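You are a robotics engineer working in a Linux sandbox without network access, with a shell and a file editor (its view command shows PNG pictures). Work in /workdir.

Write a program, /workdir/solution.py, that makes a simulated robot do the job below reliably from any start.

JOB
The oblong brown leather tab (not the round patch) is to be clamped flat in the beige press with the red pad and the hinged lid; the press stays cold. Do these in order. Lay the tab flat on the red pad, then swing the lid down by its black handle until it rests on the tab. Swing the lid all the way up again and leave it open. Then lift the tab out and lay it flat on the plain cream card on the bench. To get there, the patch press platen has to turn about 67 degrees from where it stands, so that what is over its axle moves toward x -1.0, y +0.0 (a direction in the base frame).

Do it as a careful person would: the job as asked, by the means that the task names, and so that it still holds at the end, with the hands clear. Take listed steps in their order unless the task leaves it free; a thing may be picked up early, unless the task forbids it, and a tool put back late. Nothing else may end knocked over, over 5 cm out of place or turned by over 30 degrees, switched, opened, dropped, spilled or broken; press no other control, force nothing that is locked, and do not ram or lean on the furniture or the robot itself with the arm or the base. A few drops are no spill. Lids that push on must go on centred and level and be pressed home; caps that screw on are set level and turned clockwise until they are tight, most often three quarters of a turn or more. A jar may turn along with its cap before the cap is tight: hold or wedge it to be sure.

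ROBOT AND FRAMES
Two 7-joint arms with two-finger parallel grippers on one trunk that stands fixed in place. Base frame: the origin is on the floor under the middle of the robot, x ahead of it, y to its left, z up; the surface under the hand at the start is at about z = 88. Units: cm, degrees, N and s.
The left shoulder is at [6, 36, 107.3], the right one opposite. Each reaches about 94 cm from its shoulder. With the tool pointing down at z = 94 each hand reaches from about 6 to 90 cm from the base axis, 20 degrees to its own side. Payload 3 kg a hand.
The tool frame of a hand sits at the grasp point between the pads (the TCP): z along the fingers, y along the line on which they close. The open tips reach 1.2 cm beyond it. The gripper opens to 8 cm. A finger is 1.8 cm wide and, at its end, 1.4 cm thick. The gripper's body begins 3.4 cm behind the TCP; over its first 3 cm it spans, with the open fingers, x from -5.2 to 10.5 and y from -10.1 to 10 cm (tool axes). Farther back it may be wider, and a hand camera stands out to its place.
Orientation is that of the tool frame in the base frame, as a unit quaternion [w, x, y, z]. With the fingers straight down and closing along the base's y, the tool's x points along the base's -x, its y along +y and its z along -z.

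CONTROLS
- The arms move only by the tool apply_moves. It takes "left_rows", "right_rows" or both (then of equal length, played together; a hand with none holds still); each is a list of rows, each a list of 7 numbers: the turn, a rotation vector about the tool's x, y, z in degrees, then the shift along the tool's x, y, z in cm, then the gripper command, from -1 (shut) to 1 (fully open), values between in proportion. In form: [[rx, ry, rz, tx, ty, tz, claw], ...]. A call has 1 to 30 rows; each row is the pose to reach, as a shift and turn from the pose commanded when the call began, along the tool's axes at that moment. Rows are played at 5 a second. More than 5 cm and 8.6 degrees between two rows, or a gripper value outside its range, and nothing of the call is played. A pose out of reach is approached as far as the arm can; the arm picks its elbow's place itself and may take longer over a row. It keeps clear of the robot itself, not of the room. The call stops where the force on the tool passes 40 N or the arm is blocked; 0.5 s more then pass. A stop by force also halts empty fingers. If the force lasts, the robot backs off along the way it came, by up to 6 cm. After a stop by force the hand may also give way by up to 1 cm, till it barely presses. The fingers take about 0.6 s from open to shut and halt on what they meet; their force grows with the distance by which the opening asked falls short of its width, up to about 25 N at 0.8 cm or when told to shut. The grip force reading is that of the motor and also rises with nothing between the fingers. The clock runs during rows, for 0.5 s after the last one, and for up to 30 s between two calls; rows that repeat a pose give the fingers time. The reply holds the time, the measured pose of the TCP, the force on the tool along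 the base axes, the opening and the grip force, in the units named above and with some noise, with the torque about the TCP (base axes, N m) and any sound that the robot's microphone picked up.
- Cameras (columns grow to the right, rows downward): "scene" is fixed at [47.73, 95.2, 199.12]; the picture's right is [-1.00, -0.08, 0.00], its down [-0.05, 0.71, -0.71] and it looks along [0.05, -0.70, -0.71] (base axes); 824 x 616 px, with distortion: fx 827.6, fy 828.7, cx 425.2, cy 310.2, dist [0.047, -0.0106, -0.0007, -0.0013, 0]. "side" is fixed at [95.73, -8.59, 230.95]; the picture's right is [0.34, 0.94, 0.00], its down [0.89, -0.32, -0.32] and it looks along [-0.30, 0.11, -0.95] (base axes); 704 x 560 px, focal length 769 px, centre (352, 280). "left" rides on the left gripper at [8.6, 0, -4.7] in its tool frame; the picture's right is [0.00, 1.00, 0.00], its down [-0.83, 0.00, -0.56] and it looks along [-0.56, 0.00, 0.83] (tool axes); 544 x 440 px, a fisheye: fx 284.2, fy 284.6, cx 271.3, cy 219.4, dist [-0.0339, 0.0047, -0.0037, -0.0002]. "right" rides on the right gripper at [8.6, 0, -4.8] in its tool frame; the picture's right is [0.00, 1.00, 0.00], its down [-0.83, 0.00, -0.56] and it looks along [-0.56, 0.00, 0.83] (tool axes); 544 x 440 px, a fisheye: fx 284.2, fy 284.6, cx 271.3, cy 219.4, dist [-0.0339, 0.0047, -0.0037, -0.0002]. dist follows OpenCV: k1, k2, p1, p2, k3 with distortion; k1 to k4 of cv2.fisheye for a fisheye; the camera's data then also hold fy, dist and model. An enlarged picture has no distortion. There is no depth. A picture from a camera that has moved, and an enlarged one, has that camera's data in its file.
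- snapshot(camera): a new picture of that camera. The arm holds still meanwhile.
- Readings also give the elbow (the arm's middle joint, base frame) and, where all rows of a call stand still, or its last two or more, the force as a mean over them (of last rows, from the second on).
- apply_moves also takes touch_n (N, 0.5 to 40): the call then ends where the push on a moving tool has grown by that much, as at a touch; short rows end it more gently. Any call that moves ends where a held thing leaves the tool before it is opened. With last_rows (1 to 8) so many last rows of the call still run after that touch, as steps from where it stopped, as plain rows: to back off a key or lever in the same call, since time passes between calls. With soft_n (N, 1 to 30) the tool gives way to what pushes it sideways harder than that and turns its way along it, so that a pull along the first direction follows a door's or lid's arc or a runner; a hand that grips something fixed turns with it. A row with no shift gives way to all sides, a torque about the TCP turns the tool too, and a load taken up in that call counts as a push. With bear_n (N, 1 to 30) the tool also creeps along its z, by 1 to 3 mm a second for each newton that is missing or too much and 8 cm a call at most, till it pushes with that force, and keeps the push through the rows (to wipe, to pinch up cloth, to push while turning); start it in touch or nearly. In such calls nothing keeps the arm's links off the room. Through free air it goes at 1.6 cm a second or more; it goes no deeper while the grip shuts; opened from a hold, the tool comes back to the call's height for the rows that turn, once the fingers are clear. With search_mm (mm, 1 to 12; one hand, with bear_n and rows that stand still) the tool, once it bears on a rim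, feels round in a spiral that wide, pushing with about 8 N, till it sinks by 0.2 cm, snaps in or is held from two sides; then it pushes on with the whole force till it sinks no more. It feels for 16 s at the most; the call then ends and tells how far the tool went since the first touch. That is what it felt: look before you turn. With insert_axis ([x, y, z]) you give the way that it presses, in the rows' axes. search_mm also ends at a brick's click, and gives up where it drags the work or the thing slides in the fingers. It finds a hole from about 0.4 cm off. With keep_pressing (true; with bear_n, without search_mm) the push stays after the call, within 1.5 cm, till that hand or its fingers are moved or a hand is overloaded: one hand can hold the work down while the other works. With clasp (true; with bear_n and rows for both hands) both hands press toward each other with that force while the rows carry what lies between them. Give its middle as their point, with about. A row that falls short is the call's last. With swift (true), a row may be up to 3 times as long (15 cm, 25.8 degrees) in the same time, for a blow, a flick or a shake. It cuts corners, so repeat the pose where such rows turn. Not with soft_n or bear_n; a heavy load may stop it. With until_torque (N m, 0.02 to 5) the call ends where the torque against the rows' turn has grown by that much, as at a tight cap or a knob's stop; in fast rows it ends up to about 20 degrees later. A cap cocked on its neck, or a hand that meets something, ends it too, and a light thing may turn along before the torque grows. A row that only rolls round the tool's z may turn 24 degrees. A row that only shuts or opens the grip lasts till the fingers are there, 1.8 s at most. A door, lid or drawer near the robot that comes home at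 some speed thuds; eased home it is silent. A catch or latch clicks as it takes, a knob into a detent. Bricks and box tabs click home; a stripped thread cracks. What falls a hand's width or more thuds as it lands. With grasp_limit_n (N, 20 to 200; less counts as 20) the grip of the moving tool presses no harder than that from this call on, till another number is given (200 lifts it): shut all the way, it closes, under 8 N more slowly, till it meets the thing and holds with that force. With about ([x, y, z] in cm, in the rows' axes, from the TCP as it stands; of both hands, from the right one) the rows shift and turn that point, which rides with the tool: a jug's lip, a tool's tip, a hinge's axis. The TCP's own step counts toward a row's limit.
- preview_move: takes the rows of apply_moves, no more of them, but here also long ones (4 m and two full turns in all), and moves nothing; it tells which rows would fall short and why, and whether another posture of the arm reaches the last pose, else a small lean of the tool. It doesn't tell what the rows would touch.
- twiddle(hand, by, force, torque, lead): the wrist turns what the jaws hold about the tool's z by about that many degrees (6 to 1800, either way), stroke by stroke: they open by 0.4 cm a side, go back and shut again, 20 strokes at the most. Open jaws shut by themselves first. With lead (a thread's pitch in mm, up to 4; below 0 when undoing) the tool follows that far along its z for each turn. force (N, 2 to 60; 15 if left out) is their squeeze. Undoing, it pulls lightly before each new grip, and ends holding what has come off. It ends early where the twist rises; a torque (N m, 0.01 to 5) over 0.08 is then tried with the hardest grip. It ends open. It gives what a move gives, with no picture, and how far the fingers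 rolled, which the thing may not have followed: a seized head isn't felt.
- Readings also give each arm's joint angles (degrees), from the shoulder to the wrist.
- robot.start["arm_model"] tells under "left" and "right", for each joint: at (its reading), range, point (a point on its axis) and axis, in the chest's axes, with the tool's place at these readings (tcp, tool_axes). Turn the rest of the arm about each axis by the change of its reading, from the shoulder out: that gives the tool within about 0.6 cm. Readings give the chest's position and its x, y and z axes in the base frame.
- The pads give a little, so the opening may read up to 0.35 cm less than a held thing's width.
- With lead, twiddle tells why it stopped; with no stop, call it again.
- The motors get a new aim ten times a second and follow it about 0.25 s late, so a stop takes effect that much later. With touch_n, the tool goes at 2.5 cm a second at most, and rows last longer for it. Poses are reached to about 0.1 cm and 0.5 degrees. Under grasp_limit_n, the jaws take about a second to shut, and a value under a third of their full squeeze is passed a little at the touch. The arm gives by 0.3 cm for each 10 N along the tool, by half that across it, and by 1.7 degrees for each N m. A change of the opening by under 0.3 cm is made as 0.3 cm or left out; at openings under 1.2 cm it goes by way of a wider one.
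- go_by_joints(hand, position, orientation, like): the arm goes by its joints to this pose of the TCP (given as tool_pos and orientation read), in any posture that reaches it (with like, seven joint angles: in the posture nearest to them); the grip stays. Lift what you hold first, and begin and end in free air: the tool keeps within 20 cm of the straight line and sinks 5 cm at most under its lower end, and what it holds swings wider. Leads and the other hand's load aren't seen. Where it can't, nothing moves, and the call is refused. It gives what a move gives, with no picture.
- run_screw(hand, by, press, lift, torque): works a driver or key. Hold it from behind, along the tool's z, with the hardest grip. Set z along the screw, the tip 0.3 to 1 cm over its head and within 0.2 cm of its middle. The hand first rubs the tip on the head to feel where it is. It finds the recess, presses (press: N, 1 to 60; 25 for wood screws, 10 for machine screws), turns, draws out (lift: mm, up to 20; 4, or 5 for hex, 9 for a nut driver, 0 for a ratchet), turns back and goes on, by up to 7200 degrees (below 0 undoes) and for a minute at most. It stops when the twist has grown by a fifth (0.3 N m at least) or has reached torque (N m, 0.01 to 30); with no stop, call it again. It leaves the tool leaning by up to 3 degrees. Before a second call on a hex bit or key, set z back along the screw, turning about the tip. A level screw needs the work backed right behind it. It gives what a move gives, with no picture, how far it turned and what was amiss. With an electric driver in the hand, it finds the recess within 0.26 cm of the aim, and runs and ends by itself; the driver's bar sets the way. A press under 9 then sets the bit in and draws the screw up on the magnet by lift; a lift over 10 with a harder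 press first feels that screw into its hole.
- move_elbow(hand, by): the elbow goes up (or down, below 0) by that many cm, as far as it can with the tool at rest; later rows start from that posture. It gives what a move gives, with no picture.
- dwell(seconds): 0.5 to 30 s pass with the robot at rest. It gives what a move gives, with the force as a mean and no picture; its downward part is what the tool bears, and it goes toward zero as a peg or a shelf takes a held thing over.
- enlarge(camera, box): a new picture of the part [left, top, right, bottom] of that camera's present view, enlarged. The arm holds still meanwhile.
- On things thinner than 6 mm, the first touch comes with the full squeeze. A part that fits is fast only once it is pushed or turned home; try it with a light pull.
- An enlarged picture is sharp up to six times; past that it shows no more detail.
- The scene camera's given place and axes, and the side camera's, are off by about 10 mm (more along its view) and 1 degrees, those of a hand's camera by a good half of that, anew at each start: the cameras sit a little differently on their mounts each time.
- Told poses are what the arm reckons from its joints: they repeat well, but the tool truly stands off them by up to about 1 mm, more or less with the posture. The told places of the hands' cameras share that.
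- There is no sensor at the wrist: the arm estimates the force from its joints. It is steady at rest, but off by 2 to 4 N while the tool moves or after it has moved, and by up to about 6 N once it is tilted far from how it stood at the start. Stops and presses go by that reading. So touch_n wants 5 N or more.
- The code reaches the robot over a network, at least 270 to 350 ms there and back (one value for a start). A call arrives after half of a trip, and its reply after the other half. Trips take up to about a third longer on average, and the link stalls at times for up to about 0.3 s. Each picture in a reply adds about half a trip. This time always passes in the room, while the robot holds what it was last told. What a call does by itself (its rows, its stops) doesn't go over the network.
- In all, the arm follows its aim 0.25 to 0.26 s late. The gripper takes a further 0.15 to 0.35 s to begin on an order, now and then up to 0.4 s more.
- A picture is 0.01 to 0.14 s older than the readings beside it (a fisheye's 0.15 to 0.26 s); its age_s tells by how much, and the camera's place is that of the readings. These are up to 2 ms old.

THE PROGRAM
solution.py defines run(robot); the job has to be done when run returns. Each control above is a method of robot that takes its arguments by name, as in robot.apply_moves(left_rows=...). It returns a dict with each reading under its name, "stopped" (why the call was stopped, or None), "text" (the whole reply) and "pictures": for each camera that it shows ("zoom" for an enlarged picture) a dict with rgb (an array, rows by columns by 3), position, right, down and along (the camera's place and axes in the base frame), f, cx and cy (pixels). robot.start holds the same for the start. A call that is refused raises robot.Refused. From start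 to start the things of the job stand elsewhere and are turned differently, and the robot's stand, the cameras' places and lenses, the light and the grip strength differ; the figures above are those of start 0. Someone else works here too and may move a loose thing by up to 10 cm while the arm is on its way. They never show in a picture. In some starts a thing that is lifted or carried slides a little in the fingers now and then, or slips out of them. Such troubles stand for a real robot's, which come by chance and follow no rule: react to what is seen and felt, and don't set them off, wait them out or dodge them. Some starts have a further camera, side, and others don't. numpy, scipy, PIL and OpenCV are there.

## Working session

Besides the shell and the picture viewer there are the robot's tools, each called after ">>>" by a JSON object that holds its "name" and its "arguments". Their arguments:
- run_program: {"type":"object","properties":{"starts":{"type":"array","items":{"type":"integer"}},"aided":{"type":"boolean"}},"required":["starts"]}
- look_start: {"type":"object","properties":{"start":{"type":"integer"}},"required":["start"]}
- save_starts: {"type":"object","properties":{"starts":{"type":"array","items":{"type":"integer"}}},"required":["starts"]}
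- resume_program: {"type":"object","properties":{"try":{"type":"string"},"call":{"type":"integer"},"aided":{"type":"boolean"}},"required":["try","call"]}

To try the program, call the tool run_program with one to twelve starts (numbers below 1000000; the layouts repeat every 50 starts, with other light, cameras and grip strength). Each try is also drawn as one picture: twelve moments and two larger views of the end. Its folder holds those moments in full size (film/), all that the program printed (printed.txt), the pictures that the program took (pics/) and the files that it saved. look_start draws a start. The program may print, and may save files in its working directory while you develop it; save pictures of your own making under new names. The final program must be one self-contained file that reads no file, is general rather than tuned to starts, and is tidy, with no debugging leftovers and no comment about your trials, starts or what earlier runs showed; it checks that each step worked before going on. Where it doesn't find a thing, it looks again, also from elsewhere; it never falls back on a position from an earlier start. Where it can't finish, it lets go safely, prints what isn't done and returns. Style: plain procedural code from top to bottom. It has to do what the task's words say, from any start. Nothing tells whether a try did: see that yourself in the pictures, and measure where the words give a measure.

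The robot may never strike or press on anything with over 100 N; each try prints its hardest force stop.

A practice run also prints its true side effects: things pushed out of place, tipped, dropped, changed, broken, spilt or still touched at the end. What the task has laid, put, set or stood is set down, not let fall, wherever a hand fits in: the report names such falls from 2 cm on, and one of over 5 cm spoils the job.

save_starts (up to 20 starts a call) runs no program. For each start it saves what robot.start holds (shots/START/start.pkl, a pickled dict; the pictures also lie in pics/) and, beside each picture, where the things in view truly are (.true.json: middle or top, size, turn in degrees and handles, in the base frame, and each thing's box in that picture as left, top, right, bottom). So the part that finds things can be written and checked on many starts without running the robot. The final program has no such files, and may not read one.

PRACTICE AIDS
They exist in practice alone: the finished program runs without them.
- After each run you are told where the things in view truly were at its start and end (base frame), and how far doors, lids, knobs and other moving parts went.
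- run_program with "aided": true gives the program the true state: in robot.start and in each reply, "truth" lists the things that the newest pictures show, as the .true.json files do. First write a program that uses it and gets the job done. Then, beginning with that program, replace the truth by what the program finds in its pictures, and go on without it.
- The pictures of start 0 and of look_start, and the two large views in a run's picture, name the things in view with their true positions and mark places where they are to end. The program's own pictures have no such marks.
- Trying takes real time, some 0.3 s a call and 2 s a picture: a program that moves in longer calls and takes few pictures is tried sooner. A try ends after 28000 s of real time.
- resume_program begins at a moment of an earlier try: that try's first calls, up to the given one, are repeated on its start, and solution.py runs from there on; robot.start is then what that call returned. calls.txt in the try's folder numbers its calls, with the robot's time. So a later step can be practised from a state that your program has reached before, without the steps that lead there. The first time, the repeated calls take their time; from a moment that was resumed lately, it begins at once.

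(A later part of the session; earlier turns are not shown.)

```bash
cd /workdir; cat > /tmp/summ2.py <<'E'
import pickle,json,glob,os,numpy as np
for s in sorted(map(int,os.listdir('shots'))):
    st=pickle.load(open(f'shots/{s}/start.pkl','rb'))
    th={}
    for f in glob.glob(f'shots/{s}/pics/*.true.json'):
        for t in json.load(open(f))['things']:
            th[t['name']]=t
    t=th['leather tab'];c=th['laundry card'];p=th['patch press pad'];l=th['patch press platen']
    print(s,len(st['pictures']),'tab',t['centre'],t['yaw'],t['size'],'card',c['centre'][:2],c['yaw'],'pad',p['top'],p['yaw'],l['now'],l['axis'], st['left_orientation'],st['right_orientation'],[n for n in th if n not in('leather tab','laundry card','patch press pad','patch press platen')])
st=pickle.load(open('shots/0/start.pkl','rb'))
for k,v in st.items():
    if k!='pictures': print(k,v)
print({k:v for k,v in st['pictures']['left'].items() if k!='rgb'})
E
python3 /tmp/summ2.py
```

```text
0 4 tab [44.0, 1.7, 88.2] 35.0 [9.0, 4.0, 0.5] card [45.2, 25.5] 60.0 pad [82.0, -2.9, 93.2] -90.0 69.6 [0.0, 1.0, 0.0] [-0.003, -0.001, 1.0, -0.002] [0.0, -0.001, 1.0, -0.001] []
1 4 tab [46.5, 20.7, 88.2] -71.0 [9.0, 4.0, 0.5] card [47.8, 0.1] -94.0 pad [77.0, -2.9, 93.2] -90.0 69.6 [0.0, 1.0, 0.0] [0.0, 0.001, 1.0, 0.0] [0.0, 0.0, 1.0, 0.0] []
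2 4 tab [46.0, 9.6, 88.2] -125.0 [9.0, 4.0, 0.5] card [56.3, 30.8] 163.0 pad [77.0, -7.9, 93.2] -90.0 69.6 [0.0, 1.0, 0.0] [0.0, -0.001, 1.0, 0.0] [0.0, 0.0, 1.0, 0.0] []
3 4 tab [44.9, 19.6, 88.2] -76.0 [9.0, 4.0, 0.5] card [55.5, 7.3] 6.0 pad [82.0, -2.9, 93.2] -90.0 69.6 [0.0, 1.0, 0.0] [0.001, 0.002, 1.0, -0.001] [0.0, 0.0, 1.0, 0.0] []
4 4 tab [55.3, -4.7, 88.2] -63.0 [9.0, 4.0, 0.5] card [44.2, 17.4] 147.0 pad [77.0, -17.9, 93.2] -90.0 69.6 [0.0, 1.0, 0.0] [0.0, 0.0, 1.0, 0.0] [0.0, 0.0, 1.0, 0.0] []
5 4 tab [43.9, -5.0, 88.2] -71.0 [9.0, 4.0, 0.5] card [51.0, 28.7] -101.0 pad [77.0, -7.9, 93.2] -90.0 69.6 [0.0, 1.0, 0.0] [0.0, -0.001, 1.0, 0.0] [0.0, 0.0, 1.0, -0.001] []
6 4 tab [50.7, -9.3, 88.2] -92.0 [9.0, 4.0, 0.5] card [52.6, 20.5] 80.0 pad [77.0, -7.8, 93.2] -90.0 69.6 [0.0, 1.0, 0.0] [0.0, 0.0, 1.0, 0.0] [0.0, 0.001, 1.0, 0.0] []
7 4 tab [42.7, 1.8, 88.2] 148.0 [9.0, 4.0, 0.5] card [46.9, 38.3] -23.0 pad [77.0, -7.9, 93.2] -90.0 69.6 [0.0, 1.0, 0.0] [-0.001, 0.0, 1.0, 0.0] [0.0, 0.0, 1.0, 0.0] []
8 4 tab [51.6, 6.5, 88.2] -142.0 [9.0, 4.0, 0.5] card [55.6, 47.1] 73.0 pad [77.0, 2.1, 93.2] -90.0 69.6 [0.0, 1.0, 0.0] [0.0, 0.0, 1.0, 0.0] [0.0, 0.0, 1.0, 0.0] []
9 4 tab [47.8, 3.0, 88.2] 46.0 [9.0, 4.0, 0.5] card [59.0, 27.9] -142.0 pad [77.0, -2.8, 93.2] -90.0 69.6 [0.0, 1.0, 0.0] [-0.001, -0.001, 1.0, 0.0] [0.0, 0.0, 1.0, 0.0] []
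10 4 tab [42.7, 5.6, 88.2] -172.0 [9.0, 4.0, 0.5] card [46.7, 18.3] -100.0 pad [77.0, -7.9, 93.2] -90.0 69.6 [0.0, 1.0, 0.0] [0.0, 0.0, 1.0, 0.001] [0.0, 0.0, 1.0, 0.0] []
11 4 tab [45.5, -7.0, 88.2] 131.0 [9.0, 4.0, 0.5] card [50.5, 10.3] -164.0 pad [77.0, -12.9, 93.2] -90.0 69.6 [0.0, 1.0, 0.0] [0.0, 0.0, 1.0, 0.0] [-0.001, -0.001, 1.0, 0.0] []
12 4 tab [59.0, 4.4, 88.2] 63.0 [9.0, 4.0, 0.5] card [47.7, 3.0] -12.0 pad [82.0, -7.9, 93.2] -90.0 69.6 [0.0, 1.0, 0.0] [0.0, 0.0, 1.0, 0.0] [0.0, 0.0, 1.0, 0.0] []
13 4 tab [44.4, -0.1, 88.2] -44.0 [9.0, 4.0, 0.5] card [49.1, 41.8] -160.0 pad [77.0, -7.9, 93.2] -90.0 69.6 [0.0, 1.0, 0.0] [0.0, 0.0, 1.0, 0.0] [0.0, 0.0, 1.0, 0.0] []
14 4 tab [50.1, 14.8, 88.2] -37.0 [9.0, 4.0, 0.5] card [60.4, 43.8] -135.0 pad [82.0, -2.8, 93.2] -90.0 69.6 [0.0, 1.0, 0.0] [0.001, 0.0, 1.0, 0.0] [0.0, 0.0, 1.0, 0.0] []
15 4 tab [52.8, 12.7, 88.2] -178.0 [9.0, 4.0, 0.5] card [52.2, 20.0] -157.0 pad [77.0, -7.9, 93.2] -90.0 69.6 [0.0, 1.0, 0.0] [0.0, 0.0, 1.0, 0.0] [0.0, 0.0, 1.0, 0.0] []
16 4 tab [57.3, 1.0, 88.2] -109.0 [9.0, 4.0, 0.5] card [44.2, 19.7] -45.0 pad [77.0, -7.8, 93.2] -90.0 69.6 [0.0, 1.0, 0.0] [0.0, -0.001, 1.0, 0.0] [0.002, -0.001, 1.0, 0.002] []
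17 4 tab [49.3, 2.3, 88.2] 167.0 [9.0, 4.0, 0.5] card [36.2, 11.0] 78.0 pad [77.0, -12.9, 93.2] -90.0 69.6 [0.0, 1.0, 0.0] [0.0, -0.001, 1.0, 0.0] [0.0, -0.001, 1.0, 0.0] []
18 4 tab [39.6, -0.7, 88.2] 17.0 [9.0, 4.0, 0.5] card [43.1, 27.4] 11.0 pad [77.0, -7.9, 93.2] -90.0 69.6 [0.0, 1.0, 0.0] [0.0, 0.0, 1.0, 0.0] [0.0, 0.0, 1.0, 0.0] []
19 4 tab [44.7, -8.3, 88.2] -77.0 [9.0, 4.0, 0.5] card [44.9, 12.4] 135.0 pad [77.0, -12.8, 93.2] -90.0 69.6 [0.0, 1.0, 0.0] [0.001, -0.002, 1.0, 0.0] [0.0, -0.001, 1.0, 0.0] []
20 4 tab [39.8, 16.7, 88.2] -178.0 [9.0, 4.0, 0.5] card [54.0, 22.5] -111.0 pad [77.0, -12.9, 93.2] -90.0 69.6 [0.0, 1.0, 0.0] [0.0, 0.001, 1.0, 0.0] [0.001, -0.001, 1.0, 0.0] []
21 4 tab [54.4, 9.3, 88.2] -169.0 [9.0, 4.0, 0.5] card [42.3, -0.8] -73.0 pad [77.0, -7.9, 93.2] -90.0 69.6 [0.0, 1.0, 0.0] [0.0, 0.0, 1.0, 0.0] [0.0, 0.0, 1.0, 0.0] []
22 4 tab [54.3, 19.8, 88.2] -135.0 [9.0, 4.0, 0.5] card [38.5, 11.1] 31.0 pad [77.0, -7.9, 93.2] -90.0 69.6 [0.0, 1.0, 0.0] [0.0, 0.0, 1.0, 0.0] [-0.001, 0.0, 1.0, 0.0] []
23 4 tab [45.4, -0.1, 88.2] -142.0 [9.0, 4.0, 0.5] card [51.6, 37.8] -86.0 pad [77.0, -2.8, 93.2] -90.0 69.6 [0.0, 1.0, 0.0] [-0.001, 0.0, 1.0, 0.0] [0.0, 0.0, 1.0, 0.0] []
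24 4 tab [44.6, 8.6, 88.2] -18.0 [9.0, 4.0, 0.5] card [44.7, 24.3] 145.0 pad [77.0, -7.9, 93.2] -90.0 69.6 [0.0, 1.0, 0.0] [0.0, 0.0, 1.0, 0.0] [0.001, -0.001, 1.0, 0.0] []
25 4 tab [36.3, 16.3, 88.2] 82.0 [9.0, 4.0, 0.5] card [41.6, 4.2] 42.0 pad [77.0, -7.9, 93.2] -90.0 69.6 [0.0, 1.0, 0.0] [0.0, 0.0, 1.0, 0.0] [-0.001, 0.0, 1.0, -0.001] []
26 4 tab [45.1, 22.3, 88.2] 128.0 [9.0, 4.0, 0.5] card [44.4, 37.8] 6.0 pad [77.0, -2.9, 93.2] -90.0 69.6 [0.0, 1.0, 0.0] [0.0, 0.0, 1.0, 0.0] [0.0, 0.0, 1.0, 0.001] []
27 4 tab [42.5, 11.4, 88.2] -168.0 [9.0, 4.0, 0.5] card [48.8, 25.6] -48.0 pad [82.0, -7.9, 93.2] -90.0 69.6 [0.0, 1.0, 0.0] [0.0, 0.0, 1.0, 0.0] [0.0, 0.0, 1.0, 0.0] []
28 4 tab [43.0, 3.0, 88.2] 170.0 [9.0, 4.0, 0.5] card [46.8, 19.4] -46.0 pad [77.0, -17.9, 93.2] -90.0 69.6 [0.0, 1.0, 0.0] [-0.001, -0.001, 1.0, 0.0] [0.0, 0.0, 1.0, 0.0] []
29 4 tab [44.5, -0.4, 88.2] -160.0 [9.0, 4.0, 0.5] card [58.7, 18.7] 178.0 pad [82.0, -12.9, 93.2] -90.0 69.6 [0.0, 1.0, 0.0] [0.0, 0.0, 1.0, 0.0] [0.0, 0.0, 1.0, 0.0] []
30 4 tab [42.3, 18.0, 88.2] -90.0 [9.0, 4.0, 0.5] card [56.2, 27.8] -19.0 pad [82.0, -2.9, 93.2] -90.0 69.6 [0.0, 1.0, 0.0] [0.0, 0.0, 1.0, 0.0] [0.0, 0.0, 1.0, 0.0] []
31 4 tab [51.1, 3.1, 88.2] 177.0 [9.0, 4.0, 0.5] card [49.8, 15.5] 62.0 pad [77.0, -7.9, 93.2] -90.0 69.6 [0.0, 1.0, 0.0] [0.0, 0.001, 1.0, 0.0] [-0.001, 0.0, 1.0, -0.001] []
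32 4 tab [47.5, -14.6, 88.2] -122.0 [9.0, 4.0, 0.5] card [56.6, 24.9] -32.0 pad [77.0, -12.8, 93.2] -90.0 69.6 [0.0, 1.0, 0.0] [-0.001, 0.0, 1.0, 0.0] [0.0, -0.001, 1.0, 0.0] []
33 4 tab [58.4, 19.9, 88.2] 43.0 [9.0, 4.0, 0.5] card [44.7, 8.1] 103.0 pad [77.0, -7.9, 93.2] -90.0 69.6 [0.0, 1.0, 0.0] [0.001, 0.0, 1.0, 0.0] [0.0, 0.0, 1.0, 0.0] []
34 4 tab [40.1, 9.5, 88.2] 41.0 [9.0, 4.0, 0.5] card [55.8, 30.7] 111.0 pad [77.0, -2.9, 93.2] -90.0 69.6 [0.0, 1.0, 0.0] [0.0, 0.001, 1.0, 0.0] [0.0, 0.0, 1.0, 0.0] []
35 4 tab [50.5, -4.4, 88.2] -54.0 [9.0, 4.0, 0.5] card [59.2, 40.2] 93.0 pad [77.0, -7.9, 93.2] -90.0 69.6 [0.0, 1.0, 0.0] [0.0, 0.0, 1.0, 0.0] [0.0, 0.0, 1.0, 0.0] []
36 4 tab [50.6, -2.9, 88.2] -118.0 [9.0, 4.0, 0.5] card [49.0, 16.1] 29.0 pad [82.0, -7.9, 93.2] -90.0 69.6 [0.0, 1.0, 0.0] [0.0, 0.0, 1.0, 0.0] [-0.001, 0.0, 1.0, -0.001] []
37 4 tab [41.9, 19.3, 88.2] 173.0 [9.0, 4.0, 0.5] card [56.3, 43.9] -70.0 pad [77.0, -2.9, 93.2] -90.0 69.6 [0.0, 1.0, 0.0] [0.0, 0.0, 1.0, 0.0] [0.0, 0.0, 1.0, 0.0] []
38 4 tab [54.4, 7.9, 88.2] -57.0 [9.0, 4.0, 0.5] card [46.8, 39.0] 146.0 pad [77.0, -7.9, 93.2] -90.0 69.6 [0.0, 1.0, 0.0] [0.0, 0.0, 1.0, 0.0] [0.0, 0.0, 1.0, 0.0] []
39 4 tab [54.4, 11.4, 88.2] -1.0 [9.0, 4.0, 0.5] card [53.6, 33.5] 98.0 pad [77.0, -7.9, 93.2] -90.0 69.6 [0.0, 1.0, 0.0] [0.0, 0.0, 1.0, 0.0] [0.0, -0.002, 1.0, 0.0] []
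40 4 tab [42.6, 5.1, 88.2] 151.0 [9.0, 4.0, 0.5] card [43.4, 30.6] 150.0 pad [77.0, -7.8, 93.2] -90.0 69.6 [0.0, 1.0, 0.0] [0.0, -0.001, 1.0, 0.0] [0.0, -0.001, 1.0, 0.0] []
41 4 tab [46.7, 0.6, 88.2] -72.0 [9.0, 4.0, 0.5] card [64.8, 16.2] -179.0 pad [82.0, -7.9, 93.2] -90.0 69.6 [0.0, 1.0, 0.0] [0.0, 0.0, 1.0, 0.0] [0.0, 0.0, 1.0, 0.0] []
42 4 tab [41.5, 9.4, 88.2] 99.0 [9.0, 4.0, 0.5] card [58.4, 31.9] -12.0 pad [77.0, -7.9, 93.2] -90.0 69.6 [0.0, 1.0, 0.0] [0.0, 0.0, 1.0, 0.0] [0.001, 0.001, 1.0, -0.001] []
43 4 tab [52.1, 6.0, 88.2] -34.0 [9.0, 4.0, 0.5] card [51.8, 19.5] -93.0 pad [77.0, -7.9, 93.2] -90.0 69.6 [0.0, 1.0, 0.0] [0.0, 0.0, 1.0, 0.0] [0.0, -0.001, 1.0, 0.0] []
44 4 tab [45.0, 31.5, 88.2] 21.0 [9.0, 4.0, 0.5] card [56.8, 18.8] -179.0 pad [77.0, 2.1, 93.2] -90.0 69.6 [0.0, 1.0, 0.0] [0.0, -0.001, 1.0, 0.001] [0.0, 0.0, 1.0, 0.0] []
45 4 tab [49.2, -2.1, 88.2] -146.0 [9.0, 4.0, 0.5] card [53.3, 18.1] 51.0 pad [77.0, -17.9, 93.2] -90.0 69.6 [0.0, 1.0, 0.0] [-0.001, 0.001, 1.0, 0.001] [0.0, 0.0, 1.0, 0.0] []
46 4 tab [37.9, 20.3, 88.2] -87.0 [9.0, 4.0, 0.5] card [54.4, 40.1] -68.0 pad [77.0, -2.9, 93.2] -90.0 69.6 [0.0, 1.0, 0.0] [0.001, -0.001, 1.0, -0.001] [0.0, 0.0, 1.0, 0.0] []
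47 4 tab [52.3, 5.0, 88.2] -41.0 [9.0, 4.0, 0.5] card [39.1, 24.9] -36.0 pad [77.0, -7.8, 93.2] -90.0 69.6 [0.0, 1.0, 0.0] [0.001, -0.001, 1.0, 0.0] [0.0, 0.0, 1.0, 0.0] []
48 4 tab [42.7, 5.7, 88.2] 163.0 [9.0, 4.0, 0.5] card [41.8, 26.6] 114.0 pad [77.0, -12.9, 93.2] -90.0 69.6 [0.0, 1.0, 0.0] [0.0, 0.0, 1.0, 0.0] [-0.001, 0.0, 1.0, 0.0] []
49 4 tab [48.4, -3.6, 88.2] 178.0 [9.0, 4.0, 0.5] card [57.2, 16.7] -65.0 pad [77.0, -17.9, 93.2] -90.0 69.6 [0.0, 1.0, 0.0] [0.0, -0.001, 1.0, 0.0] [-0.001, 0.0, 1.0, 0.0] []
stopped None
text t: 0.0
left_tool_pos: [43.57, 21.34, 142.47]
left_orientation: [-0.003, -0.001, 1.0, -0.002]
left_force: [0.0, 0.0, 0.0]
left_ft_torque: [0.0, 0.0, 0.0]
left_grip_width: 8.0
left_gripper_force: 0.0
left_joint angles: [8.9, -14.9, 9.1, 80.4, 2.9, 114.6, 19.0]
left_elbow: [5.6, 34.79, 139.91]
right_tool_pos: [43.56, -21.34, 139.54]
right_orientation: [0.0, -0.001, 1.0, -0.001]
right_force: [0.0, 0.0, 0.0]
right_ft_torque: [0.0, 0.0, 0.0]
right_grip_width: 8.0
right_gripper_force: 0.0
right_joint angles: [9.1, -18.5, 8.9, 89.1, 2.9, 109.3, 18.3]
right_elbow: [3.51, -35.1, 139.89]
chest position: [0.02, -0.0, 107.31]
chest axes: [[1.0, 0.0, 0.0], [0.0, 1.0, 0.0], [0.0, 0.0, 1.0]]
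t 0.0
left_tool_pos [43.57, 21.34, 142.47]
left_orientation [-0.003, -0.001, 1.0, -0.002]
left_force [0.0, 0.0, 0.0]
left_ft_torque [0.0, 0.0, 0.0]
left_grip_width 8.0
left_gripper_force 0.0
left_joint angles [8.9, -14.9, 9.1, 80.4, 2.9, 114.6, 19.0]
left_elbow [5.6, 34.79, 139.91]
right_tool_pos [43.56, -21.34, 139.54]
right_orientation [0.0, -0.001, 1.0, -0.001]
right_force [0.0, 0.0, 0.0]
right_ft_torque [0.0, 0.0, 0.0]
right_grip_width 8.0
right_gripper_force 0.0
right_joint angles [9.1, -18.5, 8.9, 89.1, 2.9, 109.3, 18.3]
right_elbow [3.51, -35.1, 139.89]
chest position [0.02, -0.0, 107.31]
chest axes [[1.0, 0.0, 0.0], [0.0, 1.0, 0.0], [0.0, 0.0, 1.0]]
arm_model {'left': {'at': [8.93, -14.89, 9.05, 80.42, 2.89, 114.58, 19.01], 'range': [[-164.0, 164.0], [-99.0, 99.0], [-164.0, 164.0], [6.0, 174.0], [-164.0, 164.0], [-33.0, 179.0], [-209.0, 119.0]], 'point': [[6.0, 36.0, 0.0], [6.0, 36.0, 0.0], [-2.02, 37.26, 30.54], [5.56, 34.76, 32.63], [35.39, 24.26, 55.93], [35.39, 24.26, 55.93], [43.64, 21.38, 45.18]], 'axis': [[0.0, 0.0, -1.0], [0.1552, 0.9879, 0.0], [0.2538, -0.0399, -0.9664], [0.3034, 0.952, 0.0404], [-0.8634, 0.2926, -0.4109], [0.3234, 0.9463, -0.0055], [0.0069, 0.0035, 1.0]], 'slides': [False, False, False, False, False, False, False], 'tcp': [43.57, 21.34, 35.18], 'tool_axes': [[-1.0, -0.0026, 0.007], [-0.0026, 1.0, -0.0034], [-0.0069, -0.0035, -1.0]]}, 'right': {'at': [9.07, -18.5, 8.88, 89.07, 2.89, 109.27, 18.32], 'range': [[-164.0, 164.0], [-99.0, 99.0], [-164.0, 164.0], [6.0, 174.0], [-164.0, 164.0], [-33.0, 179.0], [-209.0, 119.0]], 'point': [[6.0, -36.0, 0.0], [6.0, -36.0, 0.0], [-3.9, -37.58, 29.97], [3.53, -35.1, 32.55], [35.22, -24.07, 52.96], [35.22, -24.07, 52.96], [43.56, -21.3, 42.25]], 'axis': [[0.0, 0.0, 1.0], [-0.1576, 0.9875, 0.0], [-0.3133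, -0.05, 0.9483], [-0.3002, 0.9526, -0.0489], [0.8957, 0.2992, 0.3288], [-0.3164, 0.9486, -0.0013], [-0.0008, -0.0016, -1.0]], 'slides': [False, False, False, False, False, False, False], 'tcp': [43.55, -21.32, 32.25], 'tool_axes': [[-1.0, -0.0022, 0.0008], [-0.0022, 1.0, -0.0016], [-0.0008, -0.0016, -1.0]]}}
{'position': array([ 34.99,  21.35, 147.29]), 'right': array([-0.0023,  1.    , -0.0034]), 'down': array([0.8297, 0.0039, 0.5582]), 'along': array([ 0.5582, -0.0016, -0.8297]), 'f': 284.2, 'cx': 271.3, 'cy': 219.4, 'fy': 284.6, 'dist': array([-0.0339,  0.0047, -0.0037, -0.0002]), 'model': 'fisheye', 'age_s': 0.21}
```

```bash
cd /workdir; mkdir -p dev; cat > dev/mont.py <<'E'
import sys,cv2,numpy as np
def mont(files,out,cols=3,w=None,labels=None):
    ims=[cv2.imread(f) if isinstance(f,str) else f for f in files]
    w=w or ims[0].shape[1]
    ims=[cv2.resize(i,(w,int(i.shape[0]*w/i.shape[1])),interpolation=cv2.INTER_AREA if i.shape[1]>w else cv2.INTER_CUBIC) for i in ims]
    h=max(i.shape[0] for i in ims)
    rows=(len(ims)+cols-1)//cols
    M=np.zeros((rows*h,cols*w,3),np.uint8)
    for k,i in enumerate(ims):
        i=i.copy()
        t=labels[k] if labels else (files[k][-32:] if isinstance(files[k],str) else str(k))
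        cv2.putText(i,t,(4,14),0,0.45,(0,255,255),1)
        M[k//cols*h:k//cols*h+i.shape[0],k%cols*w:k%cols*w+w]=i
    cv2.imwrite(out,M)
if __name__=='__main__':
    mont(sys.argv[4:],sys.argv[1],int(sys.argv[2]),int(sys.argv[3]))
E
python3 dev/mont.py /tmp/m1.png 4 480 $(for s in 1 2 3 4 5 6 7 8 9 10 11 12; do echo shots/$s/pics/000_scene.png; done)
python3 dev/mont.py /tmp/m2.png 4 480 $(for s in 1 2 3 4 5 6 7 8 9 10 11 12; do echo shots/$s/pics/000_left.png; done)
```

```text
(no output)
```

View /tmp/m1.png

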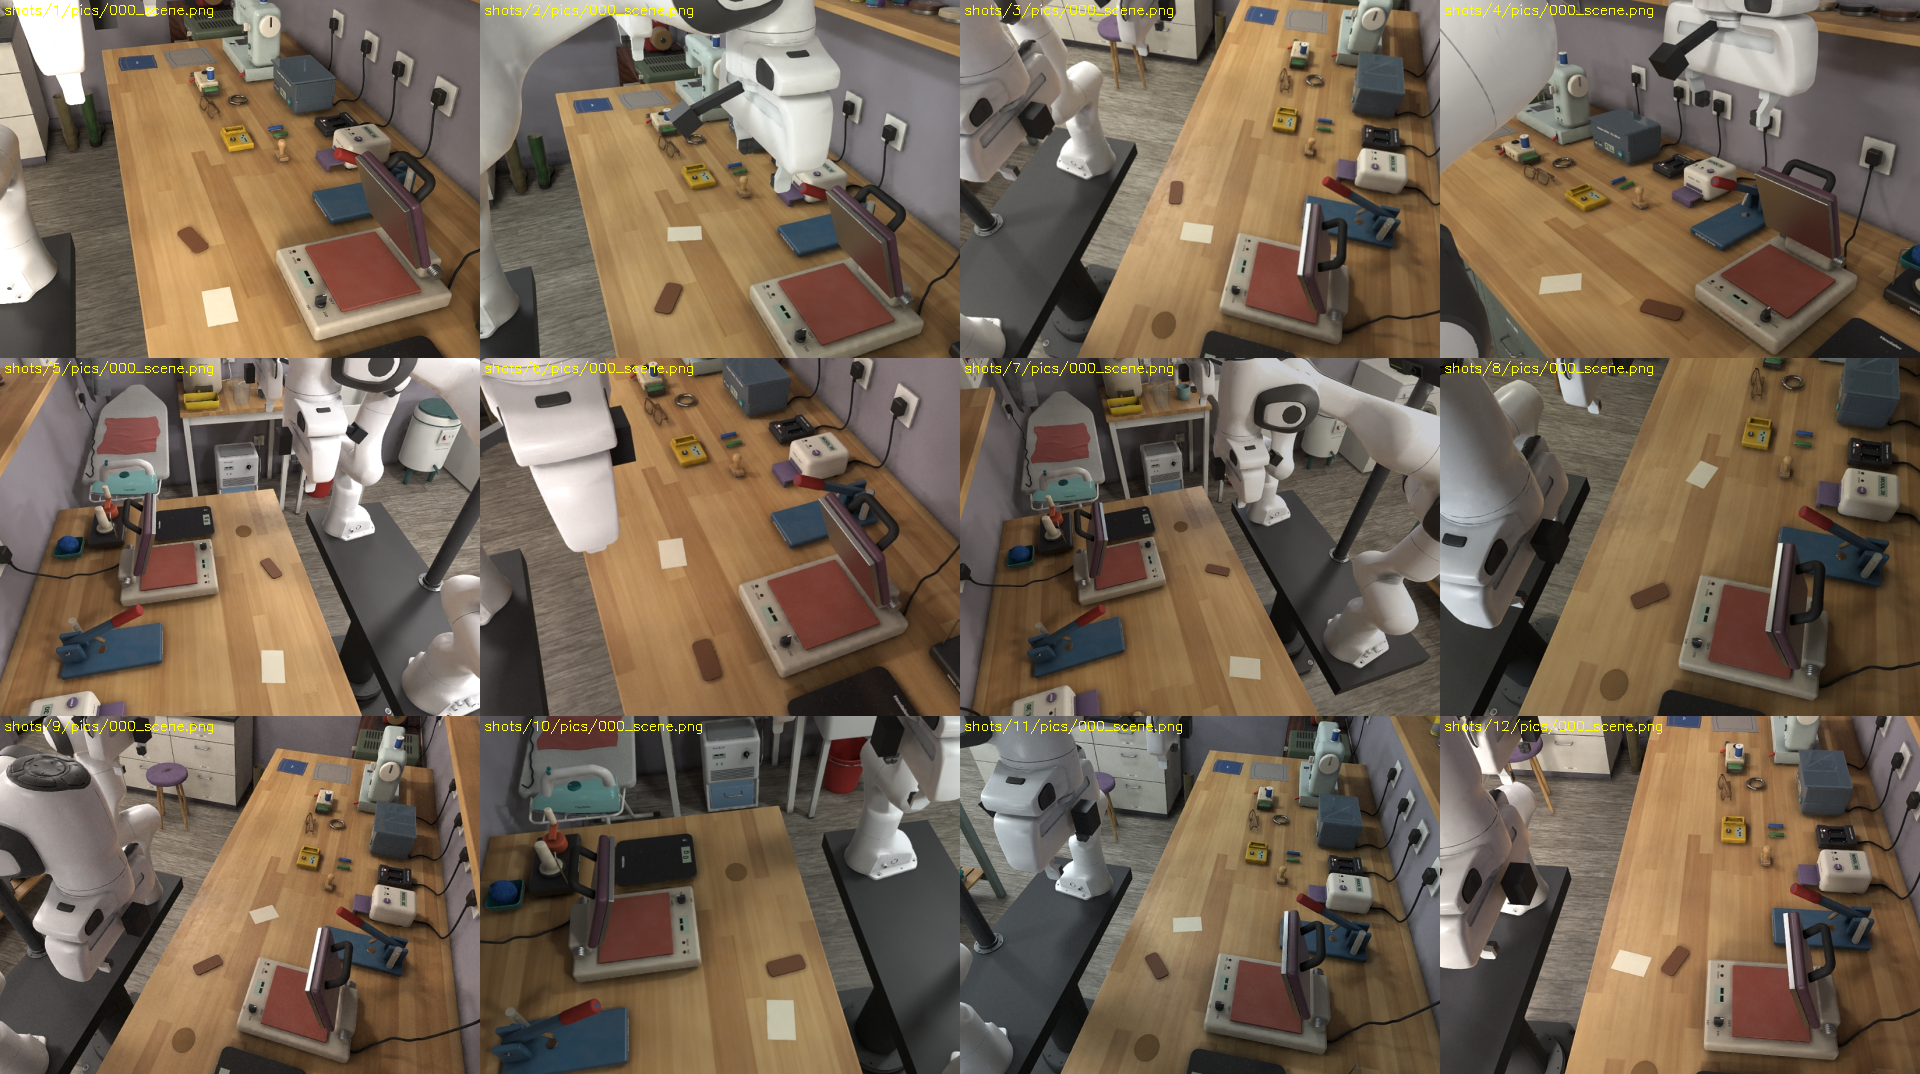

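View /tmp/m2.png

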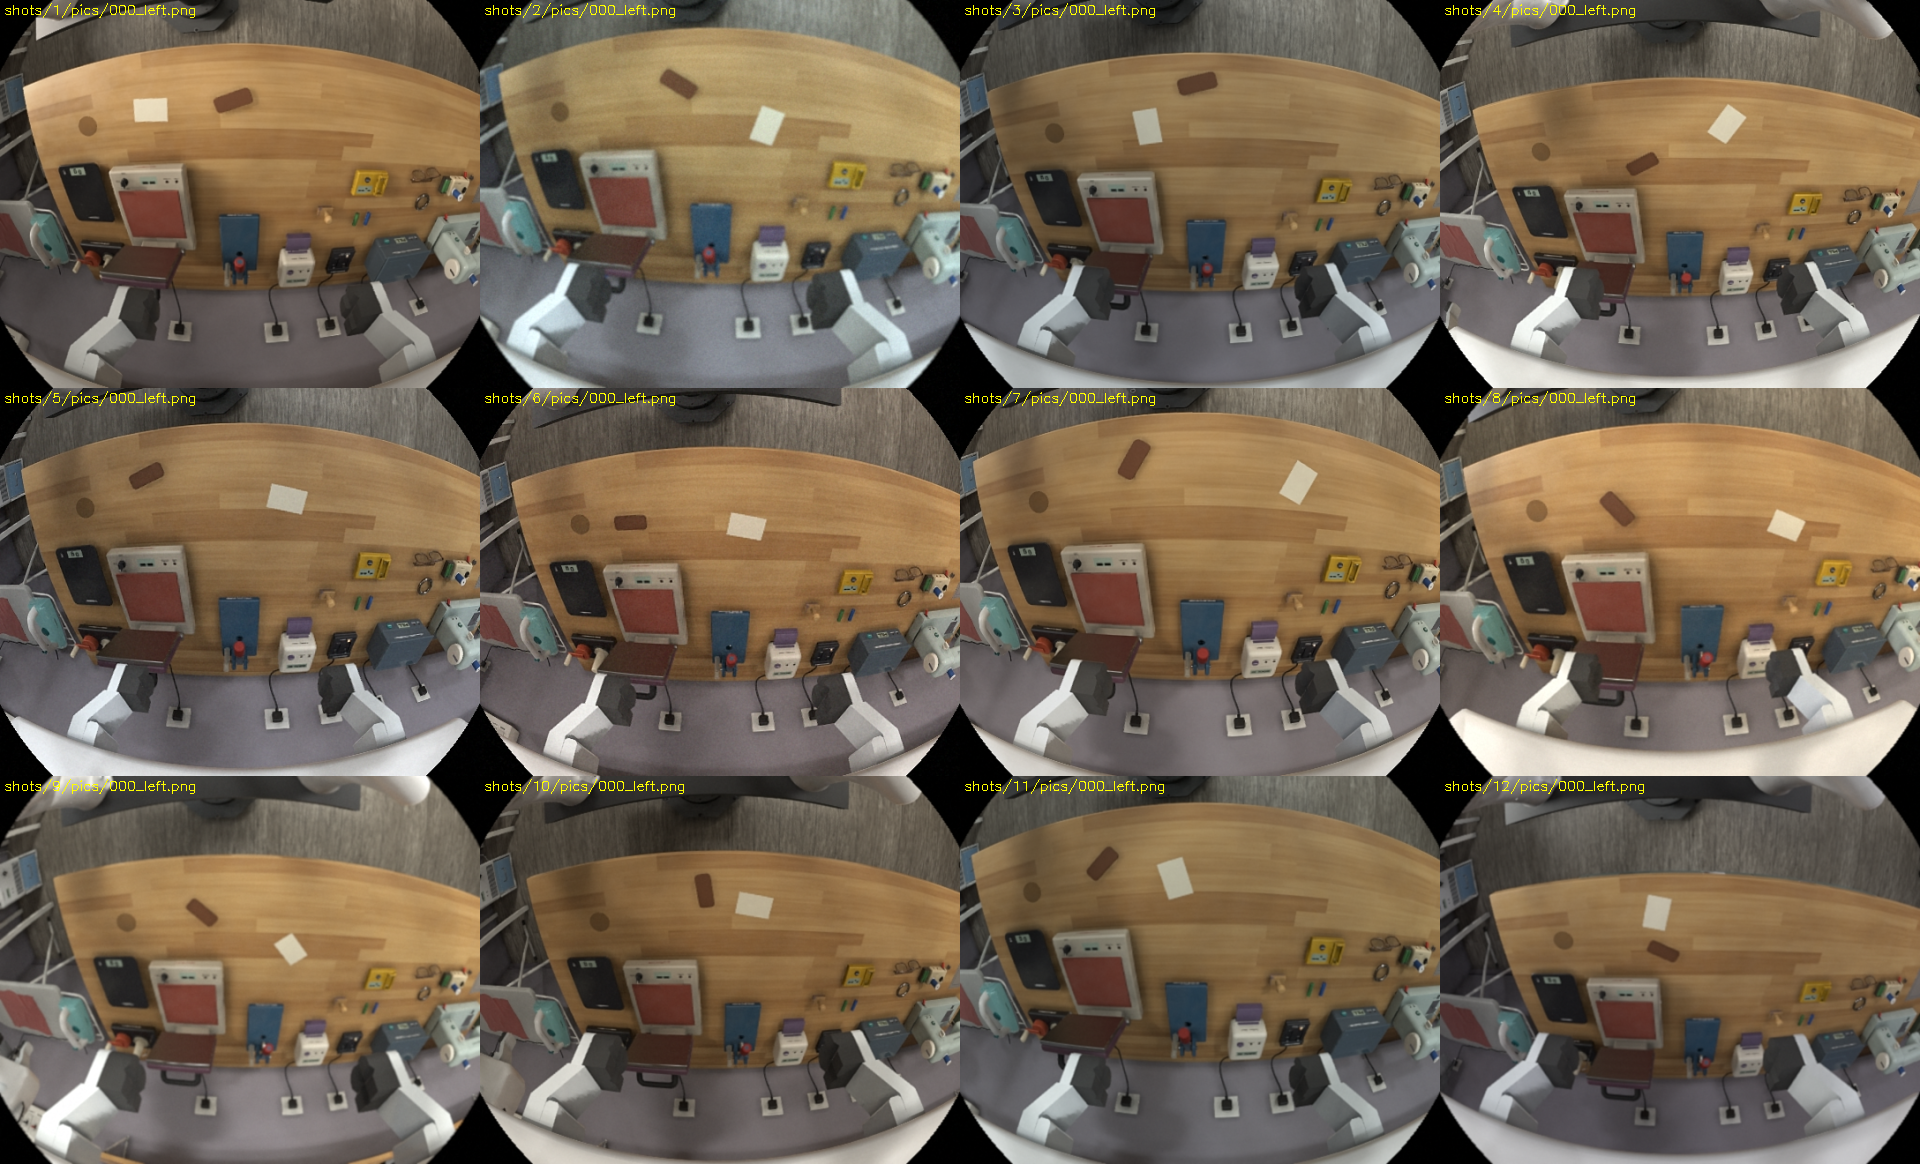

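```bash
cd /workdir; cat > dev/lib.py <<'E'
import numpy as np, cv2, time
from scipy.spatial.transform import Rotation as Rot
def quat2R(q): return Rot.from_quat([q[1],q[2],q[3],q[0]]).as_matrix()
def R2quat(R):
    q=Rot.from_matrix(R).as_quat(); return [float(q[3]),float(q[0]),float(q[1]),float(q[2])]
def project(pic,P):
    P=np.asarray(P,float); d=P-np.asarray(pic['position'])
    x=d@np.asarray(pic['right']);y=d@np.asarray(pic['down']);z=d@np.asarray(pic['along'])
    k=pic.get('dist'); fy=pic.get('fy',pic['f'])
    if pic.get('model')=='fisheye':
        r=np.hypot(x,y)+1e-9; t=np.arctan2(r,z); t2=t*t
        td=t*(1+t2*(k[0]+t2*(k[1]+t2*(k[2]+t2*k[3])))); u=x/r*td; v=y/r*td
    else:
        u=x/z;v=y/z
        if k is not None:
            r2=u*u+v*v; s=1+r2*(k[0]+r2*(k[1]+r2*k[4]))
            u,v=u*s+2*k[2]*u*v+k[3]*(r2+2*u*u), v*s+k[2]*(r2+2*v*v)+2*k[3]*u*v
    return np.stack([pic['f']*u+pic['cx'],fy*v+pic['cy']],-1)
def zoom(robot,cam,pic,P,half):
    c=project(pic,P); h=half*pic['f']/np.linalg.norm(np.asarray(P)-pic['position'])
    H,W=pic['rgb'].shape[:2]
    box=[int(max(0,c[0]-h)),int(max(0,c[1]-h)),int(min(W,c[0]+h)),int(min(H,c[1]+h))]
    return robot.enlarge(camera=cam,box=box)
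def toolR(yaw,tilt,lean=0,roll=0):
    R0=np.diag([-1.,1,-1])
    return Rot.from_euler('z',yaw,degrees=True).as_matrix()@Rot.from_euler('y',-tilt,degrees=True).as_matrix()@R0@Rot.from_euler('z',roll,degrees=True).as_matrix()
def move(robot,last,hand,p,R,claw=1,**kw):
    p0=np.array(last[hand+'_tool_pos']);R0=quat2R(last[hand+'_orientation'])
    rv=Rot.from_matrix(R0.T@R).as_rotvec(degrees=True); d=R0.T@(np.array(p)-p0)
    n=int(max(1,np.ceil(np.linalg.norm(d)/3.5),np.ceil(np.linalg.norm(rv)/7)))
    rows=[list(map(float,[*(rv*k/n),*(d*k/n),claw])) for k in range(1,n+1)]
    return robot.apply_moves(**{hand+'_rows':rows},**kw)
def thing(r,name):
    tr=r['truth']
    if isinstance(tr,dict): tr=tr['things']
    for t in tr:
        if t['name']==name: return t
E
cat dev/lib.py > solution.py; cat >> solution.py <<'E'
def run(robot):
    s=robot.start
    print(s['truth'])
    pad=np.array(thing(s,'patch press pad')['top']); h=np.array(thing(s,'patch press platen')['handles'][0])
    zoom(robot,'scene',s['pictures']['scene'],pad+[3,0,9],20)
    zoom(robot,'scene',s['pictures']['scene'],h+[-2,0,-2],10)
    zoom(robot,'side',s['pictures']['side'],pad+[3,0,9],20)
    r=move(robot,s,'right',[pad[0]-25,pad[1],112],toolR(0,25))
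    print(r['text']); print(list(r['pictures']), r.keys())
    r2=robot.snapshot(camera='right')
    r2=robot.snapshot(camera='scene')
    zoom(robot,'scene',r2['pictures']['scene'],np.array(r['right_tool_pos'])+[-3,0,6],16)
    r=move(robot,r,'right',[pad[0]-6,pad[1]-25,112],toolR(70,50))
    print(r['text'])
    r2=robot.snapshot(camera='right')
    r2=robot.snapshot(camera='scene')
    zoom(robot,'scene',r2['pictures']['scene'],np.array(r['right_tool_pos'])+[0,-3,6],16)
E
```

```text
(no output)
```

>>> {"name": "run_program", "arguments": {"starts": [12], "aided": true}}

```text
start 12: the program ran to its end; ended at 11 s after 11 calls; force stops 0; side effects: none; picture: runs/004_start12/film.png
truly, at the start (base frame, cm): leather tab middle [59.0, 4.4, 88.2], turned 63.0 degrees; patch press pad top [82.0, -7.9, 93.2], turned -90.0 degrees; patch press platen middle [86.9, -7.9, 107.8], turned to 69.6 degrees (shut 0.0, open 70.0); laundry card middle [47.7, 3.0, 88.0], turned -12.0 degrees
truly, at the end (base frame, cm): leather tab middle [59.0, 4.4, 88.2], turned 63.0 degrees; patch press pad top [82.0, -7.9, 93.2], turned -90.0 degrees; patch press platen middle [86.9, -7.9, 107.8], turned to 69.6 degrees (shut 0.0, open 70.0); laundry card middle [47.7, 3.0, 88.0], turned -12.0 degrees; kitchen scale middle [76.7, -32.0, 88.9], turned -90.0 degrees; kitchen scale tare button middle [68.1, -37.5, 89.9], slid to -0.0 (shut 0.0, open 0.2); patch press heat dial middle [70.5, -13.9, 93.6], turned to 0.0 degrees (shut 0.0, open 180.0); yarn core middle [104.2, -31.0, 96.5], turned -90.0 degrees; iron-on patch middle [55.0, -25.0, 88.1], turned 90.0 degrees; yarn winder crank middle [103.7, -43.3, 96.7], turned to -0.0 degrees (shut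 0.0, open 360.0); patch press middle [82.0, -7.9, 92.5], turned -90.0 degrees; yarn winder turning plate middle [104.2, -31.0, 91.8], turned to -0.0 degrees (shut 0.0, open 360.0); yarn winder middle [103.7, -34.0, 95.1], turned -90.0 degrees; iron heat dial middle [99.5, -61.9, 94.0], turned to 0.0 degrees (shut 0.0, open 270.0); iron middle [101.0, -61.8, 93.6], turned -180.0 degrees
truly, parts that move: patch press platen turns from 0 (shut) to 70 (open) degrees: 69.6 at the start, 69.6 to 69.6 on the way, 69.6 at the end; patch press heat dial turns from 0 (shut) to 180 (open) degrees: 0 at the start, 0 to 0 on the way, 0 at the end; kitchen scale tare button slides from 0 (shut) to 2 (open) mm: -0 at the start, -0 to -0 on the way, -0 at the end; yarn winder crank turns from 0 (shut) to 360 (open) degrees: -0 at the start, -0 to -0 on the way, -0 at the end; yarn winder turning plate turns from 0 (shut) to 360 (open) degrees: -0 at the start, -0 to -0 on the way, -0 at the end; iron heat dial turns from 0 (shut) to 270 (open) degrees: 0 at the start, 0 to 0 on the way, 0 at the end
': [9.0, 4.0, 0.5], 'yaw': 63.0, 'tilt': 0, 'foot_top_z': [88.0, 88.5]}, {'name': 'patch press pad', 'top': [82.0, -7.9, 93.2], 'size': [18.0, 16.0], 'yaw': -90.0}, {'name': 'patch press platen', 'centre': [86.9, -7.9, 107.8], 'handles': [[89.9, -7.9, 116.4]], 'moves': 'turns', 'axis': [0.0, 1.0, 0.0], 'pivot': [93.5, -7.9, 98.0], 'now': 69.6, 'shut_open': [0.0, 70.0]}, {'name': 'laundry card', 'centre': [47.7, 3.0, 88.0], 'size': [9.0, 6.0, 0.1], 'yaw': -12.0, 'tilt': 0, 'foot_top_z': [88.0, 88.1]}]
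t: 4.9
left_tool_pos: [32.55, 8.07, 143.46]
left_orientation: [0.0, 0.0, 1.0, 0.0]
left_force: [0.7, 0.6, -0.1]
left_ft_torque: [-0.03, 0.14, -0.04]
left_grip_width: 8.01
left_gripper_force: 0.1
left_joint angles: [34.0, -17.0, 8.7, 80.8, 2.8, 116.0, 43.6]
left_elbow: [4.09, 35.81, 139.9]
right_tool_pos: [56.91, -7.85, 112.05]
right_orientation: [0.216, 0.003, 0.976, -0.001]
right_force: [0.2, -0.1, 0.8]
right_ft_torque: [-0.09, -0.24, -0.12]
right_grip_width: 8.01
right_gripper_force: 0.1
right_joint angles: [5.2, -6.4, 25.4, 125.1, -15.4, 40.2, 41.3]
right_elbow: [9.5, -32.08, 139.5]
right joints allow a turn about the tool's z of: [80.0, -250.0]
chest position: [-0.02, -0.01, 107.29]
chest axes: [[1.0, 0.0, 0.0002], [0.0, 1.0, 0.0001], [-0.0002, -0.0001, 1.0]]
[] dict_keys(['stopped', 'text', 't', 'left_tool_pos', 'left_orientation', 'left_force', 'left_ft_torque', 'left_grip_width', 'left_gripper_force', 'left_joint angles', 'left_elbow', 'right_tool_pos', 'right_orientation', 'right_force', 'right_ft_torque', 'right_grip_width', 'right_gripper_force', 'right_joint angles', 'right_elbow', "right joints allow a turn about the tool's z of", 'chest position', 'chest axes', 'truth', 'pictures'])
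t: 9.6
left_tool_pos: [32.55, 8.11, 143.47]
left_orientation: [0.001, 0.0, 1.0, 0.0]
left_force: [0.5, 2.1, 0.3]
left_ft_torque: [-0.22, 0.08, 0.08]
left_grip_width: 8.01
left_gripper_force: 0.1
left_joint angles: [34.0, -17.0, 8.7, 80.8, 2.8, 115.9, 43.6]
left_elbow: [4.09, 35.81, 139.9]
right_tool_pos: [76.18, -32.82, 112.01]
right_orientation: [0.348, -0.523, 0.739, 0.245]
right_force: [-2.1, -0.2, -1.5]
right_ft_torque: [0.02, -0.52, -0.13]
right_grip_width: 8.01
right_gripper_force: 0.0
right_joint angles: [-7.7, 21.1, -0.3, 91.7, 55.0, 67.1, -101.4]
right_elbow: [24.92, -38.6, 133.78]
right joints allow a turn about the tool's z of: [220.0, -110.0]
chest position: [-0.02, 0.01, 107.29]
chest axes: [[1.0, 0.0, 0.0002], [0.0, 1.0, -0.0001], [-0.0002, 0.0001, 1.0]]
```

```bash
cd /workdir; ls -R runs/004_start12; cat runs/004_start12/calls.txt; for f in runs/004_start12/pics/*zoom*.json; do cat $f; echo; done
```

```text
runs/004_start12:
calls.txt
film
film.png
pics
printed.txt
solution.py

runs/004_start12/film:
00_0s.png
01_0s.png
02_5s.png
03_5s.png
04_5s.png
05_6s.png
06_6s.png
07_11s.png
08_11s.png
09_11s.png
10_11s.png
11_11s.png

runs/004_start12/pics:
000_left.json
000_left.png
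000_right.json
000_right.png
000_scene.json
000_scene.png
000_side.json
000_side.png
001_zoom.json
001_zoom.png
002_zoom.json
002_zoom.png
003_zoom.json
003_zoom.png
005_right.json
005_right.png
007_scene.json
007_scene.png
008_zoom.json
008_zoom.png
010_right.json
010_right.png
011_scene.json
011_scene.png
012_zoom.json
012_zoom.png
1 0.2 s enlarge
2 0.8 s enlarge
3 1.4 s enlarge
4 4.9 s apply_moves
5 5.2 s snapshot
6 5.8 s snapshot
7 6.4 s enlarge
8 9.6 s apply_moves
9 10.0 s snapshot
10 10.5 s snapshot
11 11.1 s enlarge
{"position": [66.3, -55.59, 185.31], "right": [0.997, 0.0777, 0.0], "down": [0.0599, -0.7678, -0.6379], "along": [-0.0496, 0.636, -0.7701], "f": 1504.6, "cx": 54.4, "cy": 26.2, "age_s": 0.114}
{"position": [66.3, -55.59, 185.31], "right": [0.997, 0.0777, 0.0], "down": [0.0599, -0.7678, -0.6379], "along": [-0.0496, 0.636, -0.7701], "f": 2713.9, "cx": -403.3, "cy": -13.8, "age_s": 0.093}
{"position": [43.93, 10.48, 197.74], "right": [-0.5264, -0.8502, 0.0], "down": [-0.8079, 0.5003, -0.3114], "along": [0.2648, -0.1639, -0.9503], "f": 1481.8, "cx": 437.8, "cy": 459.6, "age_s": 0.115}
{"position": [66.3, -55.59, 185.31], "right": [0.997, 0.0777, 0.0], "down": [0.0599, -0.7678, -0.6379], "along": [-0.0496, 0.636, -0.7701], "f": 1602.3, "cx": 579.1, "cy": 200.7, "age_s": 0.103}
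{"position": [66.3, -55.59, 185.31], "right": [0.997, 0.0777, 0.0], "down": [0.0599, -0.7678, -0.6379], "along": [-0.0496, 0.636, -0.7701], "f": 1838.7, "cx": 85.0, "cy": -146.9, "age_s": 0.12}
```

```bash
cd /workdir; P=runs/004_start12/pics; python3 -c "
import cv2
print(cv2.imread('$P/001_zoom.png').shape)"; python3 dev/mont.py /tmp/m1.png 3 640 $P/001_zoom.png $P/002_zoom.png $P/003_zoom.png $P/005_right.png $P/008_zoom.png $P/010_right.png
```

```text
(613, 824, 3)
```

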